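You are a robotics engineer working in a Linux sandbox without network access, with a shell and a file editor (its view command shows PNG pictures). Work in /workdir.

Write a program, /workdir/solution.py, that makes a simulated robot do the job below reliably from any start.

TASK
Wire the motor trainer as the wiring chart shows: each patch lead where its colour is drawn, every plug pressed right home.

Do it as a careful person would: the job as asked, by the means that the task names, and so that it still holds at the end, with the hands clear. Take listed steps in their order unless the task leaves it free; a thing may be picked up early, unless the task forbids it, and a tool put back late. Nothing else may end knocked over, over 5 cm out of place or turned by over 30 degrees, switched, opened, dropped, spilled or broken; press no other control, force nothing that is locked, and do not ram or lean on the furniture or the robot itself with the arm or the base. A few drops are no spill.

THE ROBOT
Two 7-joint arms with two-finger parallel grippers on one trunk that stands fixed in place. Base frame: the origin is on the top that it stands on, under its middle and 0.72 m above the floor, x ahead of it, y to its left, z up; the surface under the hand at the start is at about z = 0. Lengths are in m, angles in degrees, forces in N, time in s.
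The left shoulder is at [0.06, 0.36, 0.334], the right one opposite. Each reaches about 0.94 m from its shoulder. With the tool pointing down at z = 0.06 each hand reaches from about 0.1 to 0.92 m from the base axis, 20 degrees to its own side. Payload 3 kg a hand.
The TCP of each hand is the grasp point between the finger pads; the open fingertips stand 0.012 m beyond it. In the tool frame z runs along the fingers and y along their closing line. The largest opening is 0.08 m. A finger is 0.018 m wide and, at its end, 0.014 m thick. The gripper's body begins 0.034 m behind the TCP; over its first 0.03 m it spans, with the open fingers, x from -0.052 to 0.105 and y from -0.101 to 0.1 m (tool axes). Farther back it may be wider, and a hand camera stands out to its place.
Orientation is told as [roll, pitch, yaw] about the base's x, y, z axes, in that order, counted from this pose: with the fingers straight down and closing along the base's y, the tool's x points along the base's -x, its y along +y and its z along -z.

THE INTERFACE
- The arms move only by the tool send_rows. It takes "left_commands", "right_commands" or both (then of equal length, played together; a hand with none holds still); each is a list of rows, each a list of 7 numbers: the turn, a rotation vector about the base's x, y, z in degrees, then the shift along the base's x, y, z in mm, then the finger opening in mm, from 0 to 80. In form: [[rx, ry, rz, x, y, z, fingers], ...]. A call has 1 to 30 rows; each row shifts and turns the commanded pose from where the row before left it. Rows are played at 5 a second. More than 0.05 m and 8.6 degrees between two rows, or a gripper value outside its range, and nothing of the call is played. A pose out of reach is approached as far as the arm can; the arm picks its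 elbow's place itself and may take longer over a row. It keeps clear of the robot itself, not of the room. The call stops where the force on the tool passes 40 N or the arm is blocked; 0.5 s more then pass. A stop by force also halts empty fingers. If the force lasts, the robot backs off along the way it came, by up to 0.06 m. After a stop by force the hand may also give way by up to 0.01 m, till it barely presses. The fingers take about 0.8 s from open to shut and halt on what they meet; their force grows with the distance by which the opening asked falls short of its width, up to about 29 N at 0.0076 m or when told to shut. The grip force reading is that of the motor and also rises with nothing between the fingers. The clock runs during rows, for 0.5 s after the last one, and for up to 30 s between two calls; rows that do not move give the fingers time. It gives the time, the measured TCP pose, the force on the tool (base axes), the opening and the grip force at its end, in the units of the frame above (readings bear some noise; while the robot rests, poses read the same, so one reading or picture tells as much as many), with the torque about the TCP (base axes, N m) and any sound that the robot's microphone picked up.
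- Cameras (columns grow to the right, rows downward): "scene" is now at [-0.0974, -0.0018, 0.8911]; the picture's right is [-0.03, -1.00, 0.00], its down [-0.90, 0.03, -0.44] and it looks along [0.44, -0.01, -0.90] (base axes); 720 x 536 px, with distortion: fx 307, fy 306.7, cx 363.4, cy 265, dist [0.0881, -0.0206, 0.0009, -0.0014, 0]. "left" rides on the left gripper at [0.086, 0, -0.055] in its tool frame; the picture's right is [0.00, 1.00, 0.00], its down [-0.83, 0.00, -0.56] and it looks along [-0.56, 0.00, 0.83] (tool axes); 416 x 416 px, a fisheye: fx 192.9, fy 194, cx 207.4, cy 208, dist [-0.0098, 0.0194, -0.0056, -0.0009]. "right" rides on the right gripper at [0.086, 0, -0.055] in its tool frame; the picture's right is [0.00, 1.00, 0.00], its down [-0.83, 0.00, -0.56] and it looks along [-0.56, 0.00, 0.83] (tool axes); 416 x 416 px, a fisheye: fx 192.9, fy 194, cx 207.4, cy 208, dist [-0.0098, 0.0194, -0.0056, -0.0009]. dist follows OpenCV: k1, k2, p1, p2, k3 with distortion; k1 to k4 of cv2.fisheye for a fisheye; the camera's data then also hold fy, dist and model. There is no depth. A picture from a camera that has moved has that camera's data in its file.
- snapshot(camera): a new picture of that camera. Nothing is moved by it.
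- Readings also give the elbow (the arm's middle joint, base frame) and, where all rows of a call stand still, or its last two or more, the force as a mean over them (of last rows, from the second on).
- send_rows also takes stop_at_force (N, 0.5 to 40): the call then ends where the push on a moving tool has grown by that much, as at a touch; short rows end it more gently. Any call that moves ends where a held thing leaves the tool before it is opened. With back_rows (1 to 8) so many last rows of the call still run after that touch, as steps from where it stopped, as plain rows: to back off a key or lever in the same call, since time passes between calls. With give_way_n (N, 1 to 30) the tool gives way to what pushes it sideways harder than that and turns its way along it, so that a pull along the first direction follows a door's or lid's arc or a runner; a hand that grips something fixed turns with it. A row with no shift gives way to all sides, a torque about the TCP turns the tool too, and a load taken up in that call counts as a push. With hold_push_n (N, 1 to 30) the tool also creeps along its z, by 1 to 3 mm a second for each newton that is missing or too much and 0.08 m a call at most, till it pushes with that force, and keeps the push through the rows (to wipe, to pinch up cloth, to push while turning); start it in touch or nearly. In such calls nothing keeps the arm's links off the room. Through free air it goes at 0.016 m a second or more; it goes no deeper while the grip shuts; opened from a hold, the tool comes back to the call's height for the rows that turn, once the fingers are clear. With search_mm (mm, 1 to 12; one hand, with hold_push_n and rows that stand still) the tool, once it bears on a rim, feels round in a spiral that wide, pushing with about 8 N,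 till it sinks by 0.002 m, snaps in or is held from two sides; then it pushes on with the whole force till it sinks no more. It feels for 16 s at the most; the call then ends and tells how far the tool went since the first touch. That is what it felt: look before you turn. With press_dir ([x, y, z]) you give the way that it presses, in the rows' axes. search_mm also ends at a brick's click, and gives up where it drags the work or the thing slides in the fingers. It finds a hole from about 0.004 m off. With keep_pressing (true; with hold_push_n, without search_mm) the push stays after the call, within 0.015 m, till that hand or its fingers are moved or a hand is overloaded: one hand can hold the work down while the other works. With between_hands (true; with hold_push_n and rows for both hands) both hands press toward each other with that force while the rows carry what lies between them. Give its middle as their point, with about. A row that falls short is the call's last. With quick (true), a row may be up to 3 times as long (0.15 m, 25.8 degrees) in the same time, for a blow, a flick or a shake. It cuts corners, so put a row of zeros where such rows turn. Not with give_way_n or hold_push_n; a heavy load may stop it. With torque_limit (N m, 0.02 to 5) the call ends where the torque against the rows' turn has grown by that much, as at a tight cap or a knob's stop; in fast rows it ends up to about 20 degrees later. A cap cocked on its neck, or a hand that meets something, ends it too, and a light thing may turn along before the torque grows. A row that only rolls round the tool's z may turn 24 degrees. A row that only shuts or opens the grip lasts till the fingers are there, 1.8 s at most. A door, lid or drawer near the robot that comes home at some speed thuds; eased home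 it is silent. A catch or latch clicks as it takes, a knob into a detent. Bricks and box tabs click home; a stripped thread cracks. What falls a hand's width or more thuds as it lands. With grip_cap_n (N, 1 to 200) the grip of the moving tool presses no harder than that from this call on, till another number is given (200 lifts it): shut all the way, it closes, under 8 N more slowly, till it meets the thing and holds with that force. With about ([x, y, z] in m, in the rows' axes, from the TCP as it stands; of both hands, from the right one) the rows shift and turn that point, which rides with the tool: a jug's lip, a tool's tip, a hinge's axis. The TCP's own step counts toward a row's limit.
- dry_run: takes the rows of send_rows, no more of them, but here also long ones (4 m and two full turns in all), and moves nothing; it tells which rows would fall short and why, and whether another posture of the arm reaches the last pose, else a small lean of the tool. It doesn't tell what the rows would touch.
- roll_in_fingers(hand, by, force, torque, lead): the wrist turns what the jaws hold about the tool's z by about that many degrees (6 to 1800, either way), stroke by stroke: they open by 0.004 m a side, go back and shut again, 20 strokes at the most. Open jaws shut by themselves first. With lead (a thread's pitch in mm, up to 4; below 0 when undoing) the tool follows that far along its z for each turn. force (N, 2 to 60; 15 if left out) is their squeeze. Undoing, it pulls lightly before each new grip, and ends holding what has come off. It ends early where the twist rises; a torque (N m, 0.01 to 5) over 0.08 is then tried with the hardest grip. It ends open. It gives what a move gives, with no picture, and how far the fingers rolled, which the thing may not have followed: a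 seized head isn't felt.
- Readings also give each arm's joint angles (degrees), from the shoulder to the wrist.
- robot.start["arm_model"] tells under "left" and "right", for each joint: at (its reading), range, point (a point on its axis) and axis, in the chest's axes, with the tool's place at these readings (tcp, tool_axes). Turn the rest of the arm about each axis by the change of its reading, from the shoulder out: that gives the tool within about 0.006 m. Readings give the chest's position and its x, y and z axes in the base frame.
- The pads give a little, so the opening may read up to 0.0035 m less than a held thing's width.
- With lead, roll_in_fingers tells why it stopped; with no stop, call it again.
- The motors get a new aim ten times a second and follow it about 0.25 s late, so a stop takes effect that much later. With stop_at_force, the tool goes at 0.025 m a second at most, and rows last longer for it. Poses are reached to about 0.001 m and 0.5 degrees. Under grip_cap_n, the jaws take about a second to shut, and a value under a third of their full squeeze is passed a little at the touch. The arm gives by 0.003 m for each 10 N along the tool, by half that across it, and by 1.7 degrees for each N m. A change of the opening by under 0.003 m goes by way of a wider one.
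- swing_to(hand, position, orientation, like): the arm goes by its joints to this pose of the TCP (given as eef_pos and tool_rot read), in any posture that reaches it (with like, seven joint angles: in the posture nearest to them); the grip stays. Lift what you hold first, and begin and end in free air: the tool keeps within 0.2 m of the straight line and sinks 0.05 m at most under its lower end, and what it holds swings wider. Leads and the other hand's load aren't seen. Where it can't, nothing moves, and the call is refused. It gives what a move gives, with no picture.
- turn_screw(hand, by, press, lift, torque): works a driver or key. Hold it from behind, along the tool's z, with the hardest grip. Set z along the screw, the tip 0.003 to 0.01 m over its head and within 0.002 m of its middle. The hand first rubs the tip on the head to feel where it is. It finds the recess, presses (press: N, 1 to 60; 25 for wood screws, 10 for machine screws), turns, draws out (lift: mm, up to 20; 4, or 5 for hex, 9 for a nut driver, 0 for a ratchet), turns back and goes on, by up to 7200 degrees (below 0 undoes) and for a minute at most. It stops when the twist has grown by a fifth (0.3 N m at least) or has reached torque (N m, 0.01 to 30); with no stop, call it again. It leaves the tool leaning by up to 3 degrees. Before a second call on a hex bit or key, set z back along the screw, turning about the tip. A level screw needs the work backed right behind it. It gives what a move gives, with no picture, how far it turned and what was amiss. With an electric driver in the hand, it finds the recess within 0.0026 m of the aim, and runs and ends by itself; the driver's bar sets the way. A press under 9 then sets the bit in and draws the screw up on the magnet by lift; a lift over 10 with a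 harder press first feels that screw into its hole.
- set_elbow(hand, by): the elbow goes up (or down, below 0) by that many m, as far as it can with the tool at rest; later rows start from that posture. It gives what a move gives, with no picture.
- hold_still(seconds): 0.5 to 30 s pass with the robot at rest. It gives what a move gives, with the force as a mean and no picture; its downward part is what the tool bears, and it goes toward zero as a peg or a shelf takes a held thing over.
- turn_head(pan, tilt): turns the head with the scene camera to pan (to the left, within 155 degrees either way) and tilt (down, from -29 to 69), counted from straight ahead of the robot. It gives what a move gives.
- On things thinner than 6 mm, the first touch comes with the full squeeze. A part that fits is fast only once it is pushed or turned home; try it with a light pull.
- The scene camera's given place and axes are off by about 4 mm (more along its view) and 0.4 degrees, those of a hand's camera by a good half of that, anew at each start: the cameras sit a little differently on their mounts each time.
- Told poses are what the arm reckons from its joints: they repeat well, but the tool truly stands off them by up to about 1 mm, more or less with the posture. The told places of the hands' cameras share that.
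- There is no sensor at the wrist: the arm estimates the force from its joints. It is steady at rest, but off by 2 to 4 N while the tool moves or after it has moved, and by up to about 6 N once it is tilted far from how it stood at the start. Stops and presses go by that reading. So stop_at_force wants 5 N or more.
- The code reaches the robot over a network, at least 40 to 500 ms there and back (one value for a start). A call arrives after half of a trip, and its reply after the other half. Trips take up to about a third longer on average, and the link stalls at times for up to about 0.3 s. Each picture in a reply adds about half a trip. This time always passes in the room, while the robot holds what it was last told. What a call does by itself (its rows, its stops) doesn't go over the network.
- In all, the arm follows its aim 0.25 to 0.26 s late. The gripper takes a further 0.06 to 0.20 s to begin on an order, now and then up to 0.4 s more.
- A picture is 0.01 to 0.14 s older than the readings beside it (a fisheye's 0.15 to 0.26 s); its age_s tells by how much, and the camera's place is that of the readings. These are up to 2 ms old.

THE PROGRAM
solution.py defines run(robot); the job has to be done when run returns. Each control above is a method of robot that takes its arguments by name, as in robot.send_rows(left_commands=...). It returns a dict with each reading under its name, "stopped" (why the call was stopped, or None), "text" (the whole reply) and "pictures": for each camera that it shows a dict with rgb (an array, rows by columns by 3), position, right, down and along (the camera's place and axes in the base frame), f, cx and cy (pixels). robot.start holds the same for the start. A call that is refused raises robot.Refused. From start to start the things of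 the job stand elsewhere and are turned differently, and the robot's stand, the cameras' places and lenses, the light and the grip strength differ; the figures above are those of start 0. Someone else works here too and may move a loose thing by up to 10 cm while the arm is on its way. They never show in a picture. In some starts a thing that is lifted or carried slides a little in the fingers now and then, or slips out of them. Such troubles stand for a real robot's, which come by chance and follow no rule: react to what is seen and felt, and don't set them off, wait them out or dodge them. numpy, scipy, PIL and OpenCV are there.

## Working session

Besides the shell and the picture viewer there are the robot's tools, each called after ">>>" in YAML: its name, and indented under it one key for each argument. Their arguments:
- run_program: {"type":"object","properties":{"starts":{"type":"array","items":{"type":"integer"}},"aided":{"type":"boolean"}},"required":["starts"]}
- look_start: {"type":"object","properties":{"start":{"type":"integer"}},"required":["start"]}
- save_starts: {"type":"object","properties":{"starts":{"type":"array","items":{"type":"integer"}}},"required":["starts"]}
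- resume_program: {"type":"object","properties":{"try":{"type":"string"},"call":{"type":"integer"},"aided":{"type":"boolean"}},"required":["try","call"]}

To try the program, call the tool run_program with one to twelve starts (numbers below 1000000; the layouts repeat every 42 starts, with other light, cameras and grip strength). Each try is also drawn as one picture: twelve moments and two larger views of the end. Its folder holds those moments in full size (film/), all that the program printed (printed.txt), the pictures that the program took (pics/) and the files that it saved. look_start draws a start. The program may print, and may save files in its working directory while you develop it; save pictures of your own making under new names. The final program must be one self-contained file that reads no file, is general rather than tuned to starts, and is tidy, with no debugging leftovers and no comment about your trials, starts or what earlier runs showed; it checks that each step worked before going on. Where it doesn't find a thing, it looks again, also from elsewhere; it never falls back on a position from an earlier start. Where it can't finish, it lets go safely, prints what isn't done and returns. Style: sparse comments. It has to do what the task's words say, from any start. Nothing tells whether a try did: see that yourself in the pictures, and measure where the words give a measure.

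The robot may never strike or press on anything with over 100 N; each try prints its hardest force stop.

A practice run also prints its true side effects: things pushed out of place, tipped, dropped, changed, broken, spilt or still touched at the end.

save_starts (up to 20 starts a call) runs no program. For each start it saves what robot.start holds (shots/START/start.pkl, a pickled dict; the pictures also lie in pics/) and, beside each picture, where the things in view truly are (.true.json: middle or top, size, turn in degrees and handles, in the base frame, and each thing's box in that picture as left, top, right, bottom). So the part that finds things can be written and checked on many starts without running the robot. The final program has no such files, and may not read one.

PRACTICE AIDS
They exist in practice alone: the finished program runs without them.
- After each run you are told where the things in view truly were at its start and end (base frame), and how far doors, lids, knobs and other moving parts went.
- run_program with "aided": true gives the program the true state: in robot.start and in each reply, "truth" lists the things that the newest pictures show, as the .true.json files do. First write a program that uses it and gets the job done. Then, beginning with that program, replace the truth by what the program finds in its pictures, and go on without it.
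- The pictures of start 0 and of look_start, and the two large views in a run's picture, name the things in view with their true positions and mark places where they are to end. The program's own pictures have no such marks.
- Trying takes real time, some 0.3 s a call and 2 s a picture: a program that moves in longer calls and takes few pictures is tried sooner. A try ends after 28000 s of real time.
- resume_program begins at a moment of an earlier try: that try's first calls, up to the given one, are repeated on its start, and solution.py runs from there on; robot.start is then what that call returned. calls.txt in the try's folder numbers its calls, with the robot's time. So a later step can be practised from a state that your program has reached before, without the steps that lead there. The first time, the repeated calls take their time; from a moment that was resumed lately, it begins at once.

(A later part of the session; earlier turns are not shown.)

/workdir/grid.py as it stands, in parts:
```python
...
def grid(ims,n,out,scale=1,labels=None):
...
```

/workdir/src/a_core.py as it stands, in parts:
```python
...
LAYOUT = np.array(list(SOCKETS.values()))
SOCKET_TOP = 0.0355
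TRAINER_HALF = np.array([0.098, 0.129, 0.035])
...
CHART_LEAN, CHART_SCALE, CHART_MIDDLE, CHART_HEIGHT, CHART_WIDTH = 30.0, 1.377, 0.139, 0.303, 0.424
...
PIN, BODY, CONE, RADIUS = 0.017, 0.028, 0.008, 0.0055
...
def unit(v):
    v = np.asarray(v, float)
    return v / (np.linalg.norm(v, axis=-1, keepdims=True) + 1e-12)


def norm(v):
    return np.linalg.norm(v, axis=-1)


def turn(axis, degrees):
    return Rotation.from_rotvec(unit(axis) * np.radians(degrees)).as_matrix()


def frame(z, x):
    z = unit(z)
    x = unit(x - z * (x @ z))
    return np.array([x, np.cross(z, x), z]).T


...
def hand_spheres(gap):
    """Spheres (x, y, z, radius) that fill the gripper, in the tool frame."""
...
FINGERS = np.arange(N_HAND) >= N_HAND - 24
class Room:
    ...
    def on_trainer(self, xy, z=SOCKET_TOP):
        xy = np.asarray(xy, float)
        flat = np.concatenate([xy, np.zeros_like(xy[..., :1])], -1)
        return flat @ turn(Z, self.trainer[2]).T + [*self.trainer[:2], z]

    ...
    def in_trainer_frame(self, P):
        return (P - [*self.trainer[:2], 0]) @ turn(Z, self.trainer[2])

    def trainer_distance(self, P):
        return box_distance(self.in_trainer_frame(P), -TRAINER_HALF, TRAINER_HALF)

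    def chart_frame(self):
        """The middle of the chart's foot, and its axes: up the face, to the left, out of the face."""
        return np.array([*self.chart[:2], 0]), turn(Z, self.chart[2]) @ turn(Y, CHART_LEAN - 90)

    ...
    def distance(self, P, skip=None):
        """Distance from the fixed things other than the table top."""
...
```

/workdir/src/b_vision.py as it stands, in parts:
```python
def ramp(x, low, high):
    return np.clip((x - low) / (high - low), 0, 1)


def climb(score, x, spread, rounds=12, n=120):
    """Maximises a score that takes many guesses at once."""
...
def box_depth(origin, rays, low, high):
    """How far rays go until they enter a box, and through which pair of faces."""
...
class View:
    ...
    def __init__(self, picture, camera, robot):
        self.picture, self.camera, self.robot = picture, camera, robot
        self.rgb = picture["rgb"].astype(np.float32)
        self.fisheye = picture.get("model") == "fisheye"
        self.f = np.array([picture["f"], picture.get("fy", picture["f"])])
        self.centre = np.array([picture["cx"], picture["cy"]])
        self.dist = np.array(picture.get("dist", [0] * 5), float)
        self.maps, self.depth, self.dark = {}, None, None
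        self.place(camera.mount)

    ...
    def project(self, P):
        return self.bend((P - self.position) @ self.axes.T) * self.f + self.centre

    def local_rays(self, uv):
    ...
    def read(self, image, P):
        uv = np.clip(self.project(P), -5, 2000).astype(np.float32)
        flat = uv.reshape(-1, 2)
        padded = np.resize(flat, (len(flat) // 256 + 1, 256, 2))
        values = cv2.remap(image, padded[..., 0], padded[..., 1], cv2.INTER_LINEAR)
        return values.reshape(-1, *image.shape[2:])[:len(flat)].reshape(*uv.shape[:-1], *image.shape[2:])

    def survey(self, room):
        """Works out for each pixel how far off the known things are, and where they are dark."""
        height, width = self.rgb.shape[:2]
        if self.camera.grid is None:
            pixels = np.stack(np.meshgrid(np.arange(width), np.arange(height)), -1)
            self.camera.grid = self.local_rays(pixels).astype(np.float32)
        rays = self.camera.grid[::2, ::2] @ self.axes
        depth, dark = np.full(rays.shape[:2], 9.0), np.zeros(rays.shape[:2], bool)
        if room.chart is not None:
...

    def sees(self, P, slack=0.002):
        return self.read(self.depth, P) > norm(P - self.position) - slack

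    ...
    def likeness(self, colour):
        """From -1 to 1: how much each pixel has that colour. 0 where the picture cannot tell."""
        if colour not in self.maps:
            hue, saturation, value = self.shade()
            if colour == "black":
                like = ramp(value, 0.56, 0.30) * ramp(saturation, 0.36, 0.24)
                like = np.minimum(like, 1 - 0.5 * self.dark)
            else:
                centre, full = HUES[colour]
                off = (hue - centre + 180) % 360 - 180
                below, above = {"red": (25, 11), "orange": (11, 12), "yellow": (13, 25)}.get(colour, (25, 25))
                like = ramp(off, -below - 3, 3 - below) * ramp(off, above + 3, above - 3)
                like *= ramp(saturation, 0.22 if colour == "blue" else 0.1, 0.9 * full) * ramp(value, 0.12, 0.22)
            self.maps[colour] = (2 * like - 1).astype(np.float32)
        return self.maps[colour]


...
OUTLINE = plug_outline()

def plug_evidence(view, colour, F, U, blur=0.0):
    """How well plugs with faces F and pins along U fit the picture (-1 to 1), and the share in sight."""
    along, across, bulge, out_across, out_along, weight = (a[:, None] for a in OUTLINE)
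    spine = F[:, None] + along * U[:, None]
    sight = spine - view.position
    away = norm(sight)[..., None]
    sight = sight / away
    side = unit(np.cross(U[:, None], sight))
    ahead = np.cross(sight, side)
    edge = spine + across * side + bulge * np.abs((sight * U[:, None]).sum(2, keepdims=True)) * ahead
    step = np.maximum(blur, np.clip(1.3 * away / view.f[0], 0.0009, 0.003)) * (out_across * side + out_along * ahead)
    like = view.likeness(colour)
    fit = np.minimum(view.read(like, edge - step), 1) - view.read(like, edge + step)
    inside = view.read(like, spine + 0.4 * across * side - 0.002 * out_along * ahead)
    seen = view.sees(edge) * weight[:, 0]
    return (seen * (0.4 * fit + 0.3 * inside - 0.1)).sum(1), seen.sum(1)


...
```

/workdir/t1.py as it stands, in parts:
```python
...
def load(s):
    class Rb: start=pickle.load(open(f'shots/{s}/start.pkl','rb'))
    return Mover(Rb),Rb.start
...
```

View /workdir/v/a.png

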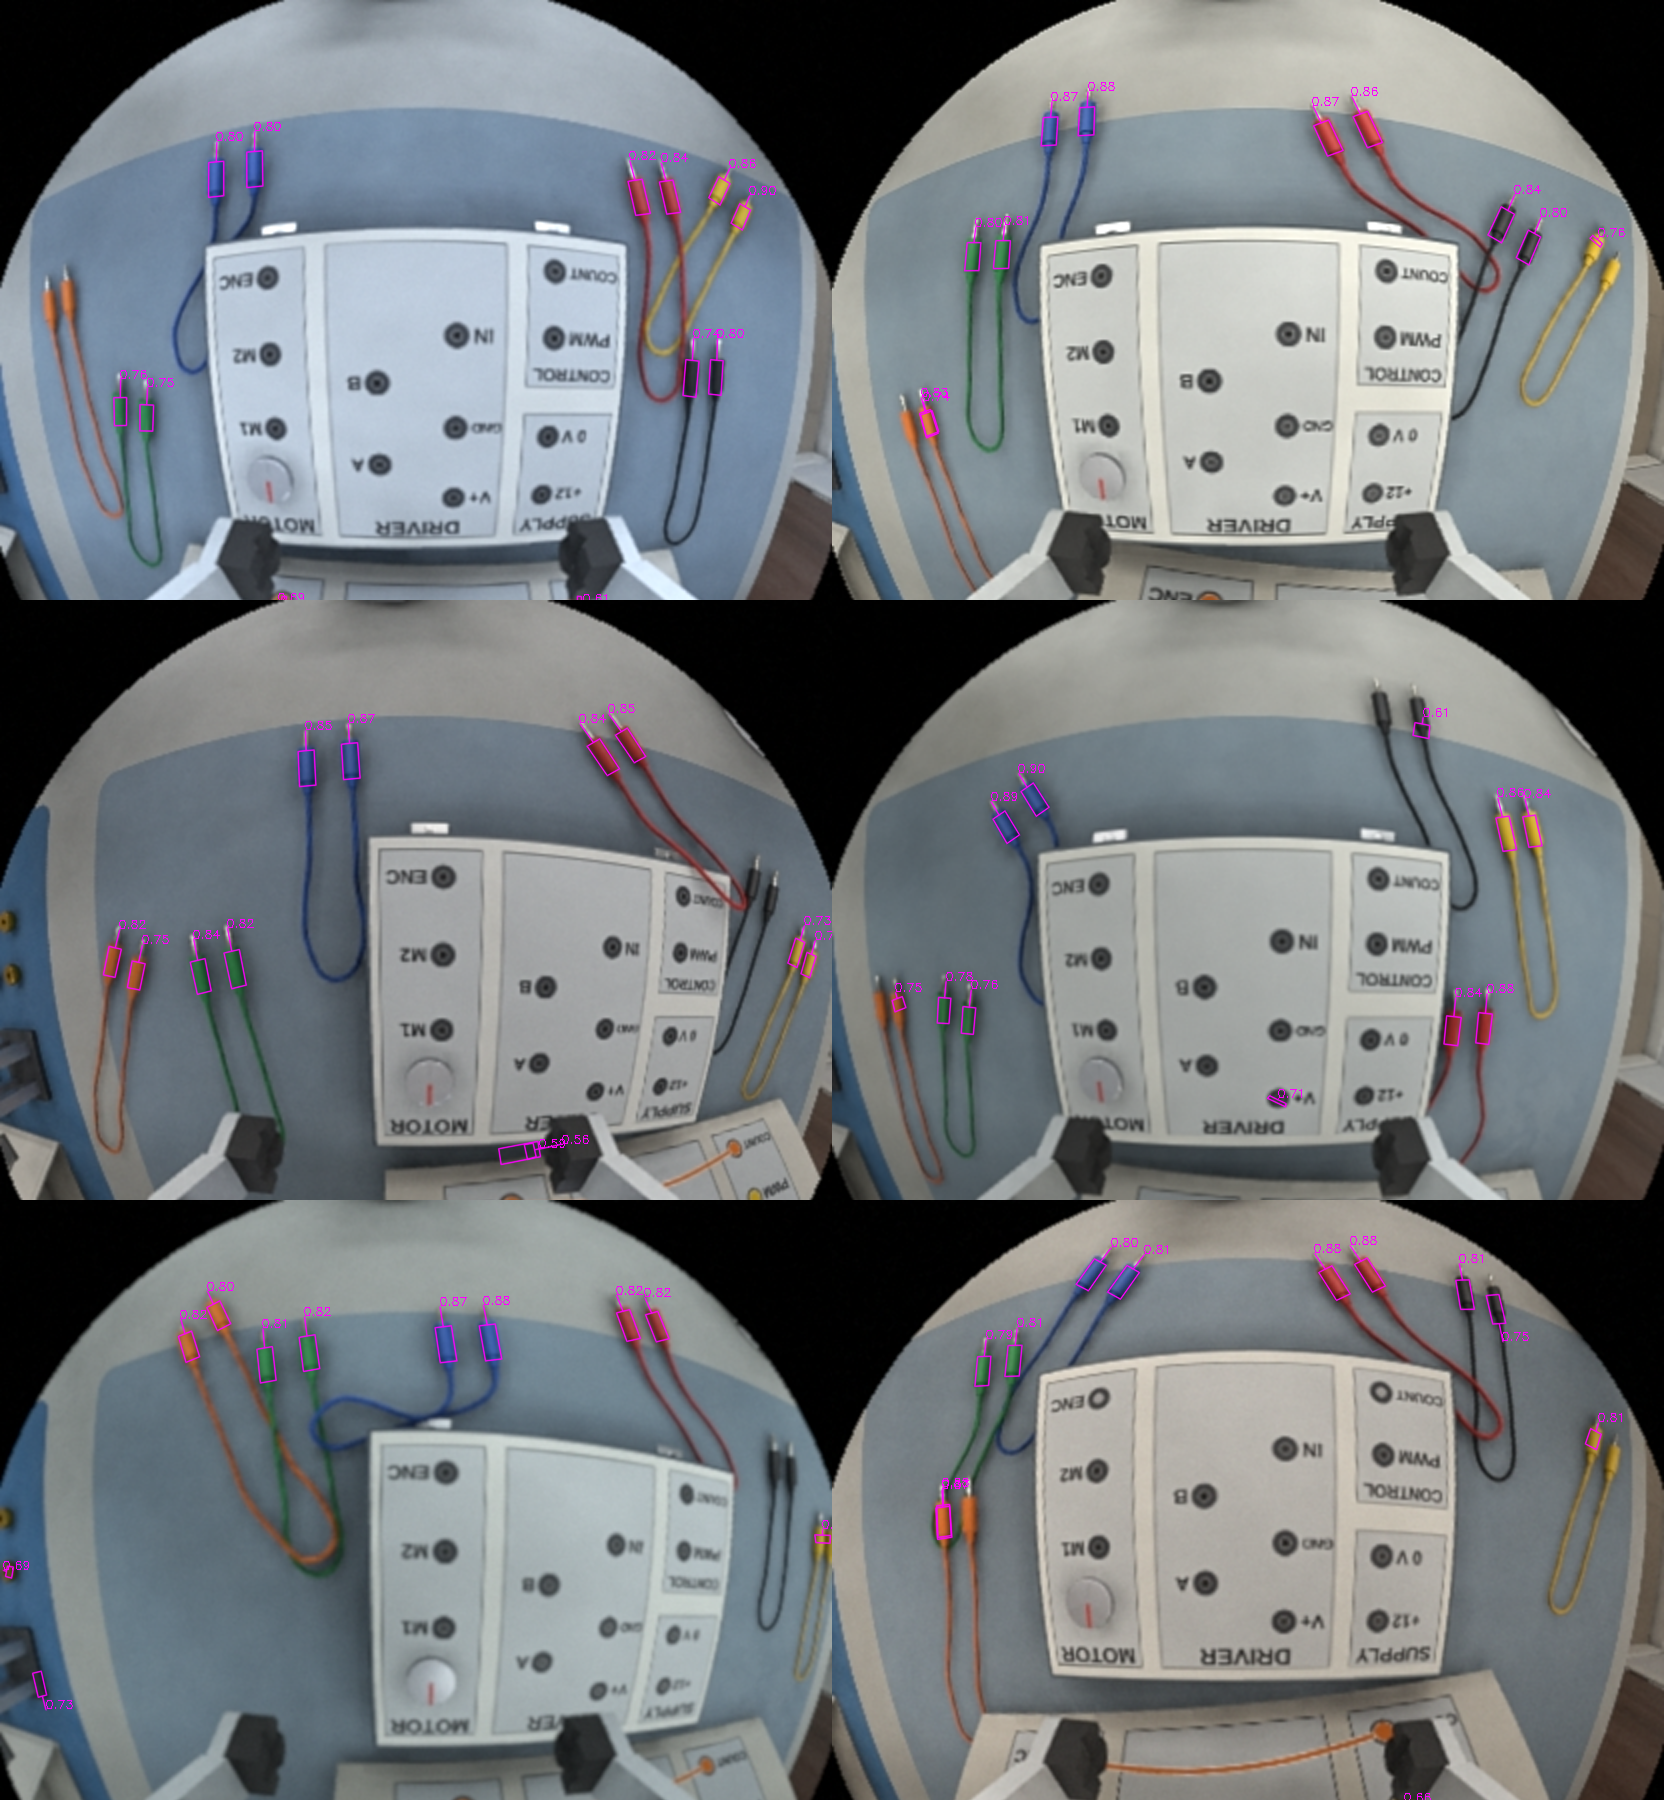

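```bash
cd /workdir && python3 - <<'E'
s=open('src/b_vision.py').read()
a=s.index("    def survey(self, room):"); b=s.index("    def sees(")
s=s[:a]+'''    def blot(self, image, centres, radii, values):
        """Paints balls into an image."""
        ring = np.radians(np.arange(0, 360, 20))
        for centre, radius, value in zip(*np.broadcast_arrays(np.arange(len(centres)), radii, values)):
            way = centres[centre] - self.position
            away = norm(way)
            if away > 1.1 * radius and way @ self.axes[2] > away * (0.05 if self.fisheye else 0.3):
                a, b = frame(way, self.axes[0] + 0.3 * self.axes[1]).T[:2]
                rim = np.cos(ring)[:, None] * a + np.sin(ring)[:, None] * b
                rim = centres[centre] + rim * radius / np.sqrt(1 - (radius / away) ** 2)
                outline = np.clip(self.project(rim), -3000, 3000).round().astype(np.int32)
                cv2.fillConvexPoly(image, outline, float(value))

    def survey(self, room):
        """Works out for each pixel how far off the known things are, and where they are dark or printed."""
        height, width = self.rgb.shape[:2]
        if self.camera.grid is None:
            pixels = np.stack(np.meshgrid(np.arange(width), np.arange(height)), -1)
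            self.camera.grid = self.local_rays(pixels).astype(np.float32)
        rays = self.camera.grid[::2, ::2] @ self.axes
        board, dark = np.full(rays.shape[:2], np.inf), np.zeros(rays.shape[:2], bool)
        if room.chart is not None:
            foot, axes = room.chart_frame()
            half = CHART_WIDTH / 2
            board = box_depth((self.position - foot) @ axes, rays @ axes,
                              (0.008, -half, -0.02), (CHART_HEIGHT, half, -0.003))[0]
        depth = np.minimum(board, 9)
        if room.trainer is not None:
            origin, local = room.in_trainer_frame(self.position), rays @ turn(Z, room.trainer[2])
            low, high = TRAINER_HALF * [-1, -1, 0], TRAINER_HALF
            depth = np.minimum(depth, box_depth(origin, local, low, high)[0])
            reach, face = box_depth(origin, local, low - 0.0015, high + 0.0015)
            dark = np.isfinite(reach) & (face != 2)
        self.depth, self.dark, self.printed = (
            cv2.resize(a.astype(np.float32), (width, height), interpolation=cv2.INTER_NEAREST)
            for a in (depth, dark, board == depth))
        if room.trainer is not None:
            self.blot(self.dark, room.on_trainer(LAYOUT), 0.0075, 1)
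        centres, radii = self.robot
        away = norm(centres - self.position)
        order = np.argsort(-away)
        self.blot(self.depth, centres[order], radii[order], away[order])
        self.dark[self.depth < cv2.resize(depth, (width, height), interpolation=cv2.INTER_NEAREST) - 0.001] = 1
        if self.fisheye:
            self.depth[self.camera.grid[..., 2] < 0.46] = 0
        self.maps = {}
        return self

'''+s[b:]
s=s.replace("self.maps, self.depth, self.dark = {}, None, None","self.maps, self.depth, self.dark, self.printed = {}, None, None, None")
s=s.replace('''                like = ramp(value, 0.56, 0.30) * ramp(saturation, 0.36, 0.24)
''','''                ground = cv2.morphologyEx(value, cv2.MORPH_CLOSE, np.ones((29, 29), np.uint8)) + 0.01
                like = ramp(value / np.minimum(ground, 0.75), 0.8, 0.42) * ramp(saturation, 0.4, 0.26)
''')
a=s.index("def plug_evidence(")
s=s[:a]+'''def plug_evidence(clues, F, U, blur=0.0):
    """How well plugs with faces F and pins along U fit the clues (pairs of a view and a likeness).

    Gives the sum of the evidence and the most that it could be for what is in sight.
    """
    along, across, bulge, out_across, out_along, weight = (a[:, None] for a in OUTLINE)
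    spine = F[:, None] + along * U[:, None]
    total, most = 0, 0
    for view, like in clues:
        sight = spine - view.position
        pixel = norm(sight)[..., None] / view.f[0]
        sight = unit(sight)
        side = unit(np.cross(U[:, None], sight))
        ahead = np.cross(sight, side)
        end_on = np.abs((sight * U[:, None]).sum(2, keepdims=True))
        edge = spine + across * side + bulge * end_on * ahead
        step = np.maximum(blur, np.clip(1.3 * pixel, 0.0009, 0.003)) * (out_across * side + out_along * ahead)
        core = spine + 0.4 * across * side - 0.002 * out_along * ahead
        inner, outer, core = view.read(like, np.stack([edge - step, edge + step, core]))
        seen = view.sees(edge) * weight[:, 0] * np.minimum(0.0014 / pixel[..., 0], 1)
        total = total + (seen * (0.4 * (inner - outer) + 0.3 * core - 0.1 - 0.5 * end_on[..., 0] ** 8)).sum(1)
        most = most + seen.sum(1)
    return total, most


def cord_evidence(clues, F, U):
    """From -1 to 1: whether a cord leaves the rear end rather than the pin."""
    total, most = 0, 1e-6
    for view, like in clues:
        side = unit(np.cross(U, F - view.position))[:, None]
        for along, sign in ((-0.040, 1), (-0.046, 1), (0.012, -1), (0.021, -1)):
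            P = (F + along * U)[:, None] + side * np.linspace(-1, 1, 5)[:, None] * (0.003 if sign > 0 else 0.002)
            seen = view.sees(P[:, 2])
            total, most = total + sign * seen * view.read(like, P).max(1), most + seen
    return total / most


def tilted(u, angles):
    """Directions turned from u sideways and upward by small angles (radians)."""
    up, side = frame(u, Z if abs(u[2]) < 0.9 else X).T[:2]
    return unit(u + angles[:, :1] * side + angles[:, 1:] * up)


class Plug:
    def __init__(self, face, pin, score=0.0):
        self.face, self.pin, self.score = face, pin, score

    def at(self, along):
        return self.face + np.multiply.outer(along, self.pin)

    @property
    def middle(self):
        return self.at(-BODY / 2)


def resting(room, F, U):
    """Favours plugs that lie on the table or the trainer, and forbids plugs inside them."""
    ends = F[:, None] + np.array([PIN, 0, -BODY])[:, None] * U[:, None]
    over = np.minimum(ends[..., 2], room.trainer_distance(ends))
    over = over - np.array([0.002, RADIUS, RADIUS]) * np.sqrt(1.0001 - U[:, 2:] ** 2)
    lowest = over.min(1)
    return np.minimum(lowest, 0) * 60 - 0.1 * ramp(lowest, 0, 0.008) - 0.1 * ramp(np.abs(U[:, 2]), 0, 0.5)


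def fit_plug(clues, plug, room):
    def unpack(x):
        U = tilted(plug.pin, x[:, 3:])
        return plug.middle + x[:, :3] + U * BODY / 2, U

    def score(x, blur):
        return plug_evidence(clues, *unpack(x), blur)[0] + resting(room, *unpack(x))

    x, _ = climb(lambda x: score(x, 0.002), np.zeros(5), [0.002] * 3 + [0.15] * 2, 5, 80)
    x, _ = climb(lambda x: score(x, 0), x, [0.001] * 3 + [0.08] * 2, 7, 80)
    F, U = unpack(x[None])
    total, most = plug_evidence(clues, F, U)
    score = total / np.maximum(most + 0.1, 0.8) + resting(room, F, U) + 0.15 * (cord_evidence(clues, F, U) - 0.7)
    return Plug(F[0], U[0], float(score[0]))


def thick_spots(clues, room, within, heights):
    """Points at these heights where the colour is as thick as a plug's body."""
    seeds = []
    for view, like in clues:
        row, column = np.nonzero((like > 0.3) & (view.depth > 0.07))
        rays = view.camera.grid[row, column] @ view.axes
        rays = rays[rays[:, 2] < -0.15]
        P = view.position + rays[:, None] * ((heights - view.position[2]) / rays[:, 2:])[..., None]
        seeds.append(P[view.sees(P)])
    P = np.concatenate(seeds)
    P = P[np.unique(np.round(P / 0.003), axis=0, return_index=True)[1]]
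    P = P[within(P) & (room.distance(P) > 0.002)]
    ring = np.exp(2j * np.pi * np.arange(8) / 8)
    star = np.r_[0, 0.003 * ring[::2], 0.012 * ring][:, None]
    total, most = np.zeros(len(P)), 0.3 if len(heights) < 3 else 1.0
    for view, like in clues:
        side = unit(np.cross(P - view.position, view.axes[1]))
        up = unit(np.cross(P - view.position, side))
        values = view.read(like, P[:, None] + star.real * side[:, None] + star.imag * up[:, None])
        seen = view.sees(P)
        total, most = total + seen * (values[:, :5].mean(1) - np.maximum(values[:, 5:].mean(1) + 0.3, 0)), most + seen
    thick, picked = total / most, []
    while len(picked) < 40 and len(P) and thick.max() > 0.1:
        picked.append(P[thick.argmax()])
        thick[norm(P - picked[-1]) < 0.007] = -9
    return picked


def find_plugs(views, colour, room, within, count=2, known=()):
    """Loose plugs of a colour other than the known ones. `within` tells for points whether to look there."""
    clues = [(view, np.minimum(view.likeness(colour), 1 - view.printed)) for view in views]

    def explain(plug):
        for view, like in clues:
            blank = np.zeros_like(like)
            view.blot(blank, plug.at(np.linspace(-0.003, -BODY, 8)), 0.0065, 1)
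            like[blank > 0] = np.minimum(like[blank > 0], 0)

    for plug in known:
        explain(plug)
    level = [turn(Z, yaw) @ X for yaw in range(0, 360, 12)]
    steep = [turn(Z, yaw) @ turn(Y, dip) @ X for dip, step in ((0, 20), (30, 24), (-30, 24), (60, 45))
             for yaw in range(0, 360, step)] + [-Z]
    searches = [(np.array([RADIUS, SOCKET_TOP + RADIUS]), level, 0.55)]
    if len(views) > 1:
        searches.append((np.arange(0.008, 0.12, 0.004), steep, 0.45))
    plugs = []
    for heights, ways, enough in searches:
        spots = thick_spots(clues, room, within, heights) if len(plugs) < count else []
        if not spots:
            continue
        U = np.tile(ways, (len(spots) * 3, 1))
        F = np.repeat(spots * 3, len(ways), 0) + U * np.repeat([0.009, 0.014, 0.019], len(U) // 3)[:, None]
        total, most = plug_evidence(clues, F, U, 0.0025)
        value = total / (most + 0.3) + np.maximum(resting(room, F, U), -0.25) + 0.1 * cord_evidence(clues, F, U)
        middles, fits = F - U * BODY / 2, []
        while len(fits) < 2 * count + 2 and value.max() > 0.15:
            i = value.argmax()
            fits.append(fit_plug(clues, Plug(F[i], U[i]), room))
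            for middle, pin in ((middles[i], U[i]), (fits[-1].middle, fits[-1].pin)):
                value[(norm(middles - middle) < 0.012) & (U @ pin > -0.3)] = -9
        for plug in sorted(fits, key=lambda p: -p.score):
            total, most = plug_evidence(clues, plug.face[None], plug.pin[None])
            if len(plugs) < count and min(plug.score, total[0] / (most[0] + 1e-6) + 0.1) > enough:
                plugs.append(plug)
                explain(plug)
    return plugs
'''
open('src/b_vision.py','w').write(s)
E
python3 t2.py
```

```text
0 left [-1.9929  1.9524 -1.8374] [-0.1442  0.1611 -0.3522] [0.3652 0.0217 0.0363] 1.2
0 right [-0.8793  1.5491  1.8646] [ 0.0134 -0.0524  0.2522] [ 0.3638  0.0199 -0.1888] 1.2
    red [0.79, 0.78]    orange [0.64, 0.54]    yellow [0.79, 0.77]    green [0.67, 0.65]    blue [0.77, 0.77]    black [0.76, 0.67]3.0625040531158447
3 left [ 2.7869  0.2649 -1.8311] [-0.1055  0.2351 -0.1947] [ 0.3651  0.0186 -0.0602] 1.2
3 right [-0.1812  3.1131  0.3422] [ 0.0501 -0.0336  0.0245] [ 0.3651  0.02   -0.2082] 1.2
    red [0.79, 0.79]    orange [0.68, 0.66]    yellow [0.71, 0.61]    green [0.69, 0.68]    blue [0.8, 0.8]    black [0.79, 0.72]3.417900323867798
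6 left [-0.4652  0.907  -3.1335] [ 0.088   0.1289 -0.2984] [0.3648 0.123  0.1693] 1.8
6 right [ 0.6068  0.8002 -5.7148] [ 0.1558  0.157  -0.1279] [0.3637 0.1222 0.0522] 1.3
    red [0.8, 0.8]    orange [0.71, 0.66]    yellow [0.51]    green [0.79, 0.78]    blue [0.85, 0.83]    black [0.48]4.425612926483154
13 left [-1.8245  2.1551 -0.0971] [-0.0162 -0.0025 -0.1249] [ 0.3655  0.0203 -0.1285] 1.2
13 right [ 1.4484 -0.5505 -5.5328] [-0.0954  0.1813 -0.1624] [ 0.3645  0.02   -0.0881] 1.2
    red [0.78, 0.76]    orange [0.51, 0.46]    yellow [0.81, 0.75]    green [0.68, 0.66]    blue [0.86, 0.84]    black [0.81, 0.77]3.290658473968506
17 left [ 4.5057 -0.6115 -1.847 ] [-0.1389 -0.0222  0.0206] [ 0.364   0.1224 -0.1716] 1.3
17 right [-2.0866  2.3521 -1.6821] [ 0.062   0.3408 -0.2954] [ 0.3646  0.1213 -0.1408] 1.2
    red [0.76, 0.73]    orange [0.77, 0.74]    yellow [0.47]    green [0.79, 0.78]    blue [0.86, 0.85]    black [0.5, 0.47]4.0941619873046875
30 left [ 0.4662  0.8844 -4.4849] [ 0.3104 -0.0917 -0.115 ] [ 0.3145  0.0212 -0.0769] 1.3
30 right [0.7374 1.3207 1.7597] [ 0.1676 -0.0763 -0.1664] [ 0.3146  0.0202 -0.1355] 1.3
    red [0.86, 0.85]    orange [0.78, 0.67]    yellow [0.6]    green [0.74, 0.73]    blue [0.76, 0.73]    black [0.8, 0.8]3.0935592651367188
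53 [10.1166  0.2559  5.5855  2.8825  0.7782] [1.8075 1.9419 1.9559 4.7649 0.0805] [13.7234  3.2769 12.7799 19.3122  0.8612] [ 2.477  -3.5519  5.4271  0.1365  0.47  ]
```

View /workdir/v/a.png

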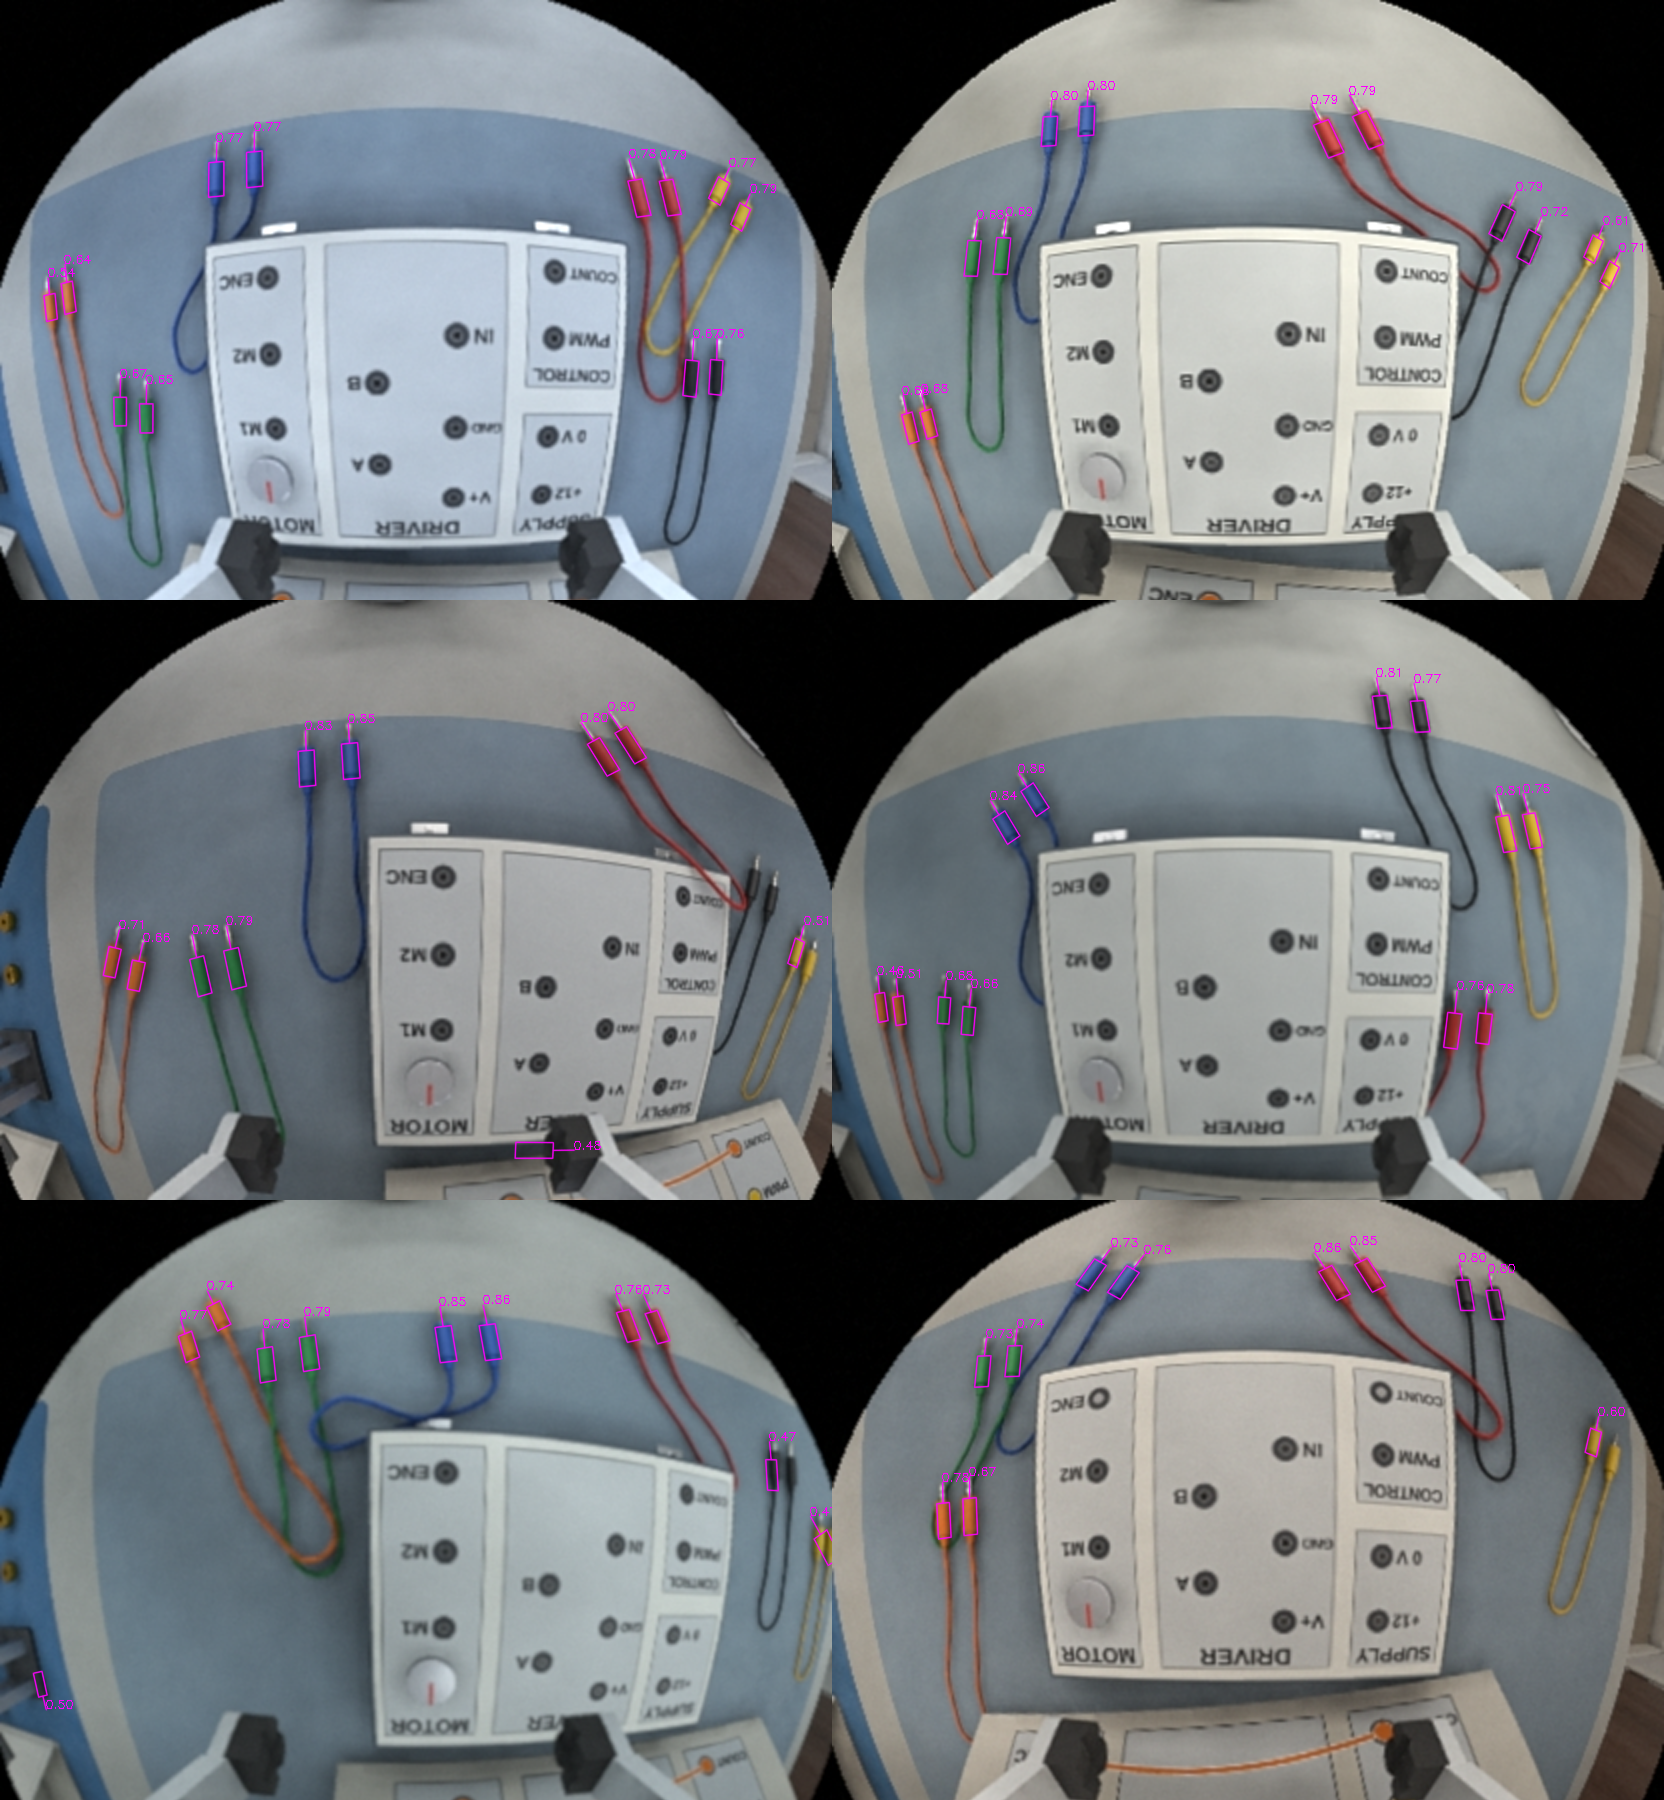

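```bash
cd /workdir && grep -n "^\[38" runs/012_start0/trace.txt; python3 - <<'E'
import json,numpy as np
L={}
for s in range(40):
    for t in json.load(open(f'/workdir/shots/{s}/pics/000_scene.true.json'))['things']:
        if 'lead' in t['name'] and 'corners' in t:
            c=np.array(t['corners']); d=np.linalg.norm(c-np.roll(c,1,0),axis=1); L.setdefault(t['name'],[]).append(np.sort(d)[-1])
for k,v in L.items(): print(k,np.percentile(v,[10,50,90]).round(3))
E
sed -i 's/SOCKET_TOP = 0.0355/SOCKET_TOP = 0.035/' src/a_core.py
python3 - <<'E'
import os; os.chdir('/workdir')
exec(open('src/a_core.py').read()); exec(open('e6.py').read())
for al in (15,0,-15):
  for lam in (-20,-10,0,10,20):
    F=np.zeros(3); u=X; Rg=frame(-Z,u)@turn(Y,lam); G=(F+0.012*u-0.008*Rg[:,2],Rg)
    R=frame(u,Y)@turn(Y,-al); T=(F-0.021*u,R)
    a=hand_spheres(0.02); b=hand_spheres(0.026)
    A=G[0]+a[:,:3]@G[1].T; B=T[0]+b[:,:3]@T[1].T
    d=norm(A[:,None]-B)-a[:,3:]-b[:,3]; i,j=np.unravel_index(d.argmin(),d.shape)
    print(al,lam,'camera z %.3f'%(G[1]@[0.086,0,-0.055])[2],'clear %.4f'%d.min(),a[i],b[j], '%.4f'%d[~FINGERS].min())
E
```

```text
46:[38 47s]     send_rows left [0.4252, 0.0983, 0.0574] [-0.3, -15.2, 0.2] F [-1.0, 1.0, 0.9] gap 0.0107 stopped in row 2 (left hand): the force on the tool changed by as much as was asked; the commanded pose now lies on the row's line, as far along as the tool got heard: snap
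47:[38 47s] depth [ 0.0006 -0.0009 -0.0016]
red patch lead [0.12  0.13  0.135]
black patch lead [0.128 0.129 0.132]
yellow patch lead [0.13  0.13  0.131]
blue patch lead [0.124 0.126 0.13 ]
green patch lead [0.128 0.129 0.133]
orange patch lead [0.178 0.179 0.18 ]
15 -20 camera z 0.022 clear 0.0179 [-0.005 -0.014  0.     0.004] [0.005 0.017 0.008 0.004] 0.0295
15 -10 camera z 0.039 clear 0.0167 [-0.005 -0.014  0.     0.004] [0.005 0.017 0.008 0.004] 0.0230
15 0 camera z 0.055 clear 0.0122 [-0.038 -0.008 -0.078  0.015] [ 0.008  0.088 -0.047  0.013] 0.0122
15 10 camera z 0.069 clear -0.0002 [-0.038 -0.008 -0.078  0.015] [ 0.008   0.0704 -0.047   0.013 ] -0.0002
15 20 camera z 0.081 clear -0.0120 [-0.038 -0.008 -0.078  0.015] [-0.008   0.0704 -0.047   0.013 ] -0.0120
0 -20 camera z 0.022 clear 0.0179 [-0.005 -0.014  0.     0.004] [0.005 0.017 0.008 0.004] 0.0295
0 -10 camera z 0.039 clear 0.0167 [-0.005 -0.014  0.     0.004] [0.005 0.017 0.008 0.004] 0.0243
0 0 camera z 0.055 clear 0.0138 [-0.038 -0.008 -0.053  0.015] [ 0.003  0.03  -0.026  0.009] 0.0138
0 10 camera z 0.069 clear 0.0007 [-0.038 -0.008 -0.078  0.015] [ 0.008   0.0704 -0.047   0.013 ] 0.0007
0 20 camera z 0.081 clear -0.0129 [-0.038 -0.008 -0.078  0.015] [ 0.008   0.0704 -0.047   0.013 ] -0.0129
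-15 -20 camera z 0.022 clear 0.0179 [-0.005  0.014  0.     0.004] [-0.005  0.017  0.008  0.004] 0.0295
-15 -10 camera z 0.039 clear 0.0167 [-0.005  0.014  0.     0.004] [-0.005  0.017  0.008  0.004] 0.0230
-15 0 camera z 0.055 clear 0.0122 [-0.038  0.008 -0.078  0.015] [-0.008  0.088 -0.047  0.013] 0.0122
-15 10 camera z 0.069 clear -0.0002 [-0.038  0.008 -0.078  0.015] [-0.008   0.0704 -0.047   0.013 ] -0.0002
-15 20 camera z 0.081 clear -0.0120 [-0.038  0.008 -0.078  0.015] [ 0.008   0.0704 -0.047   0.013 ] -0.0120
```

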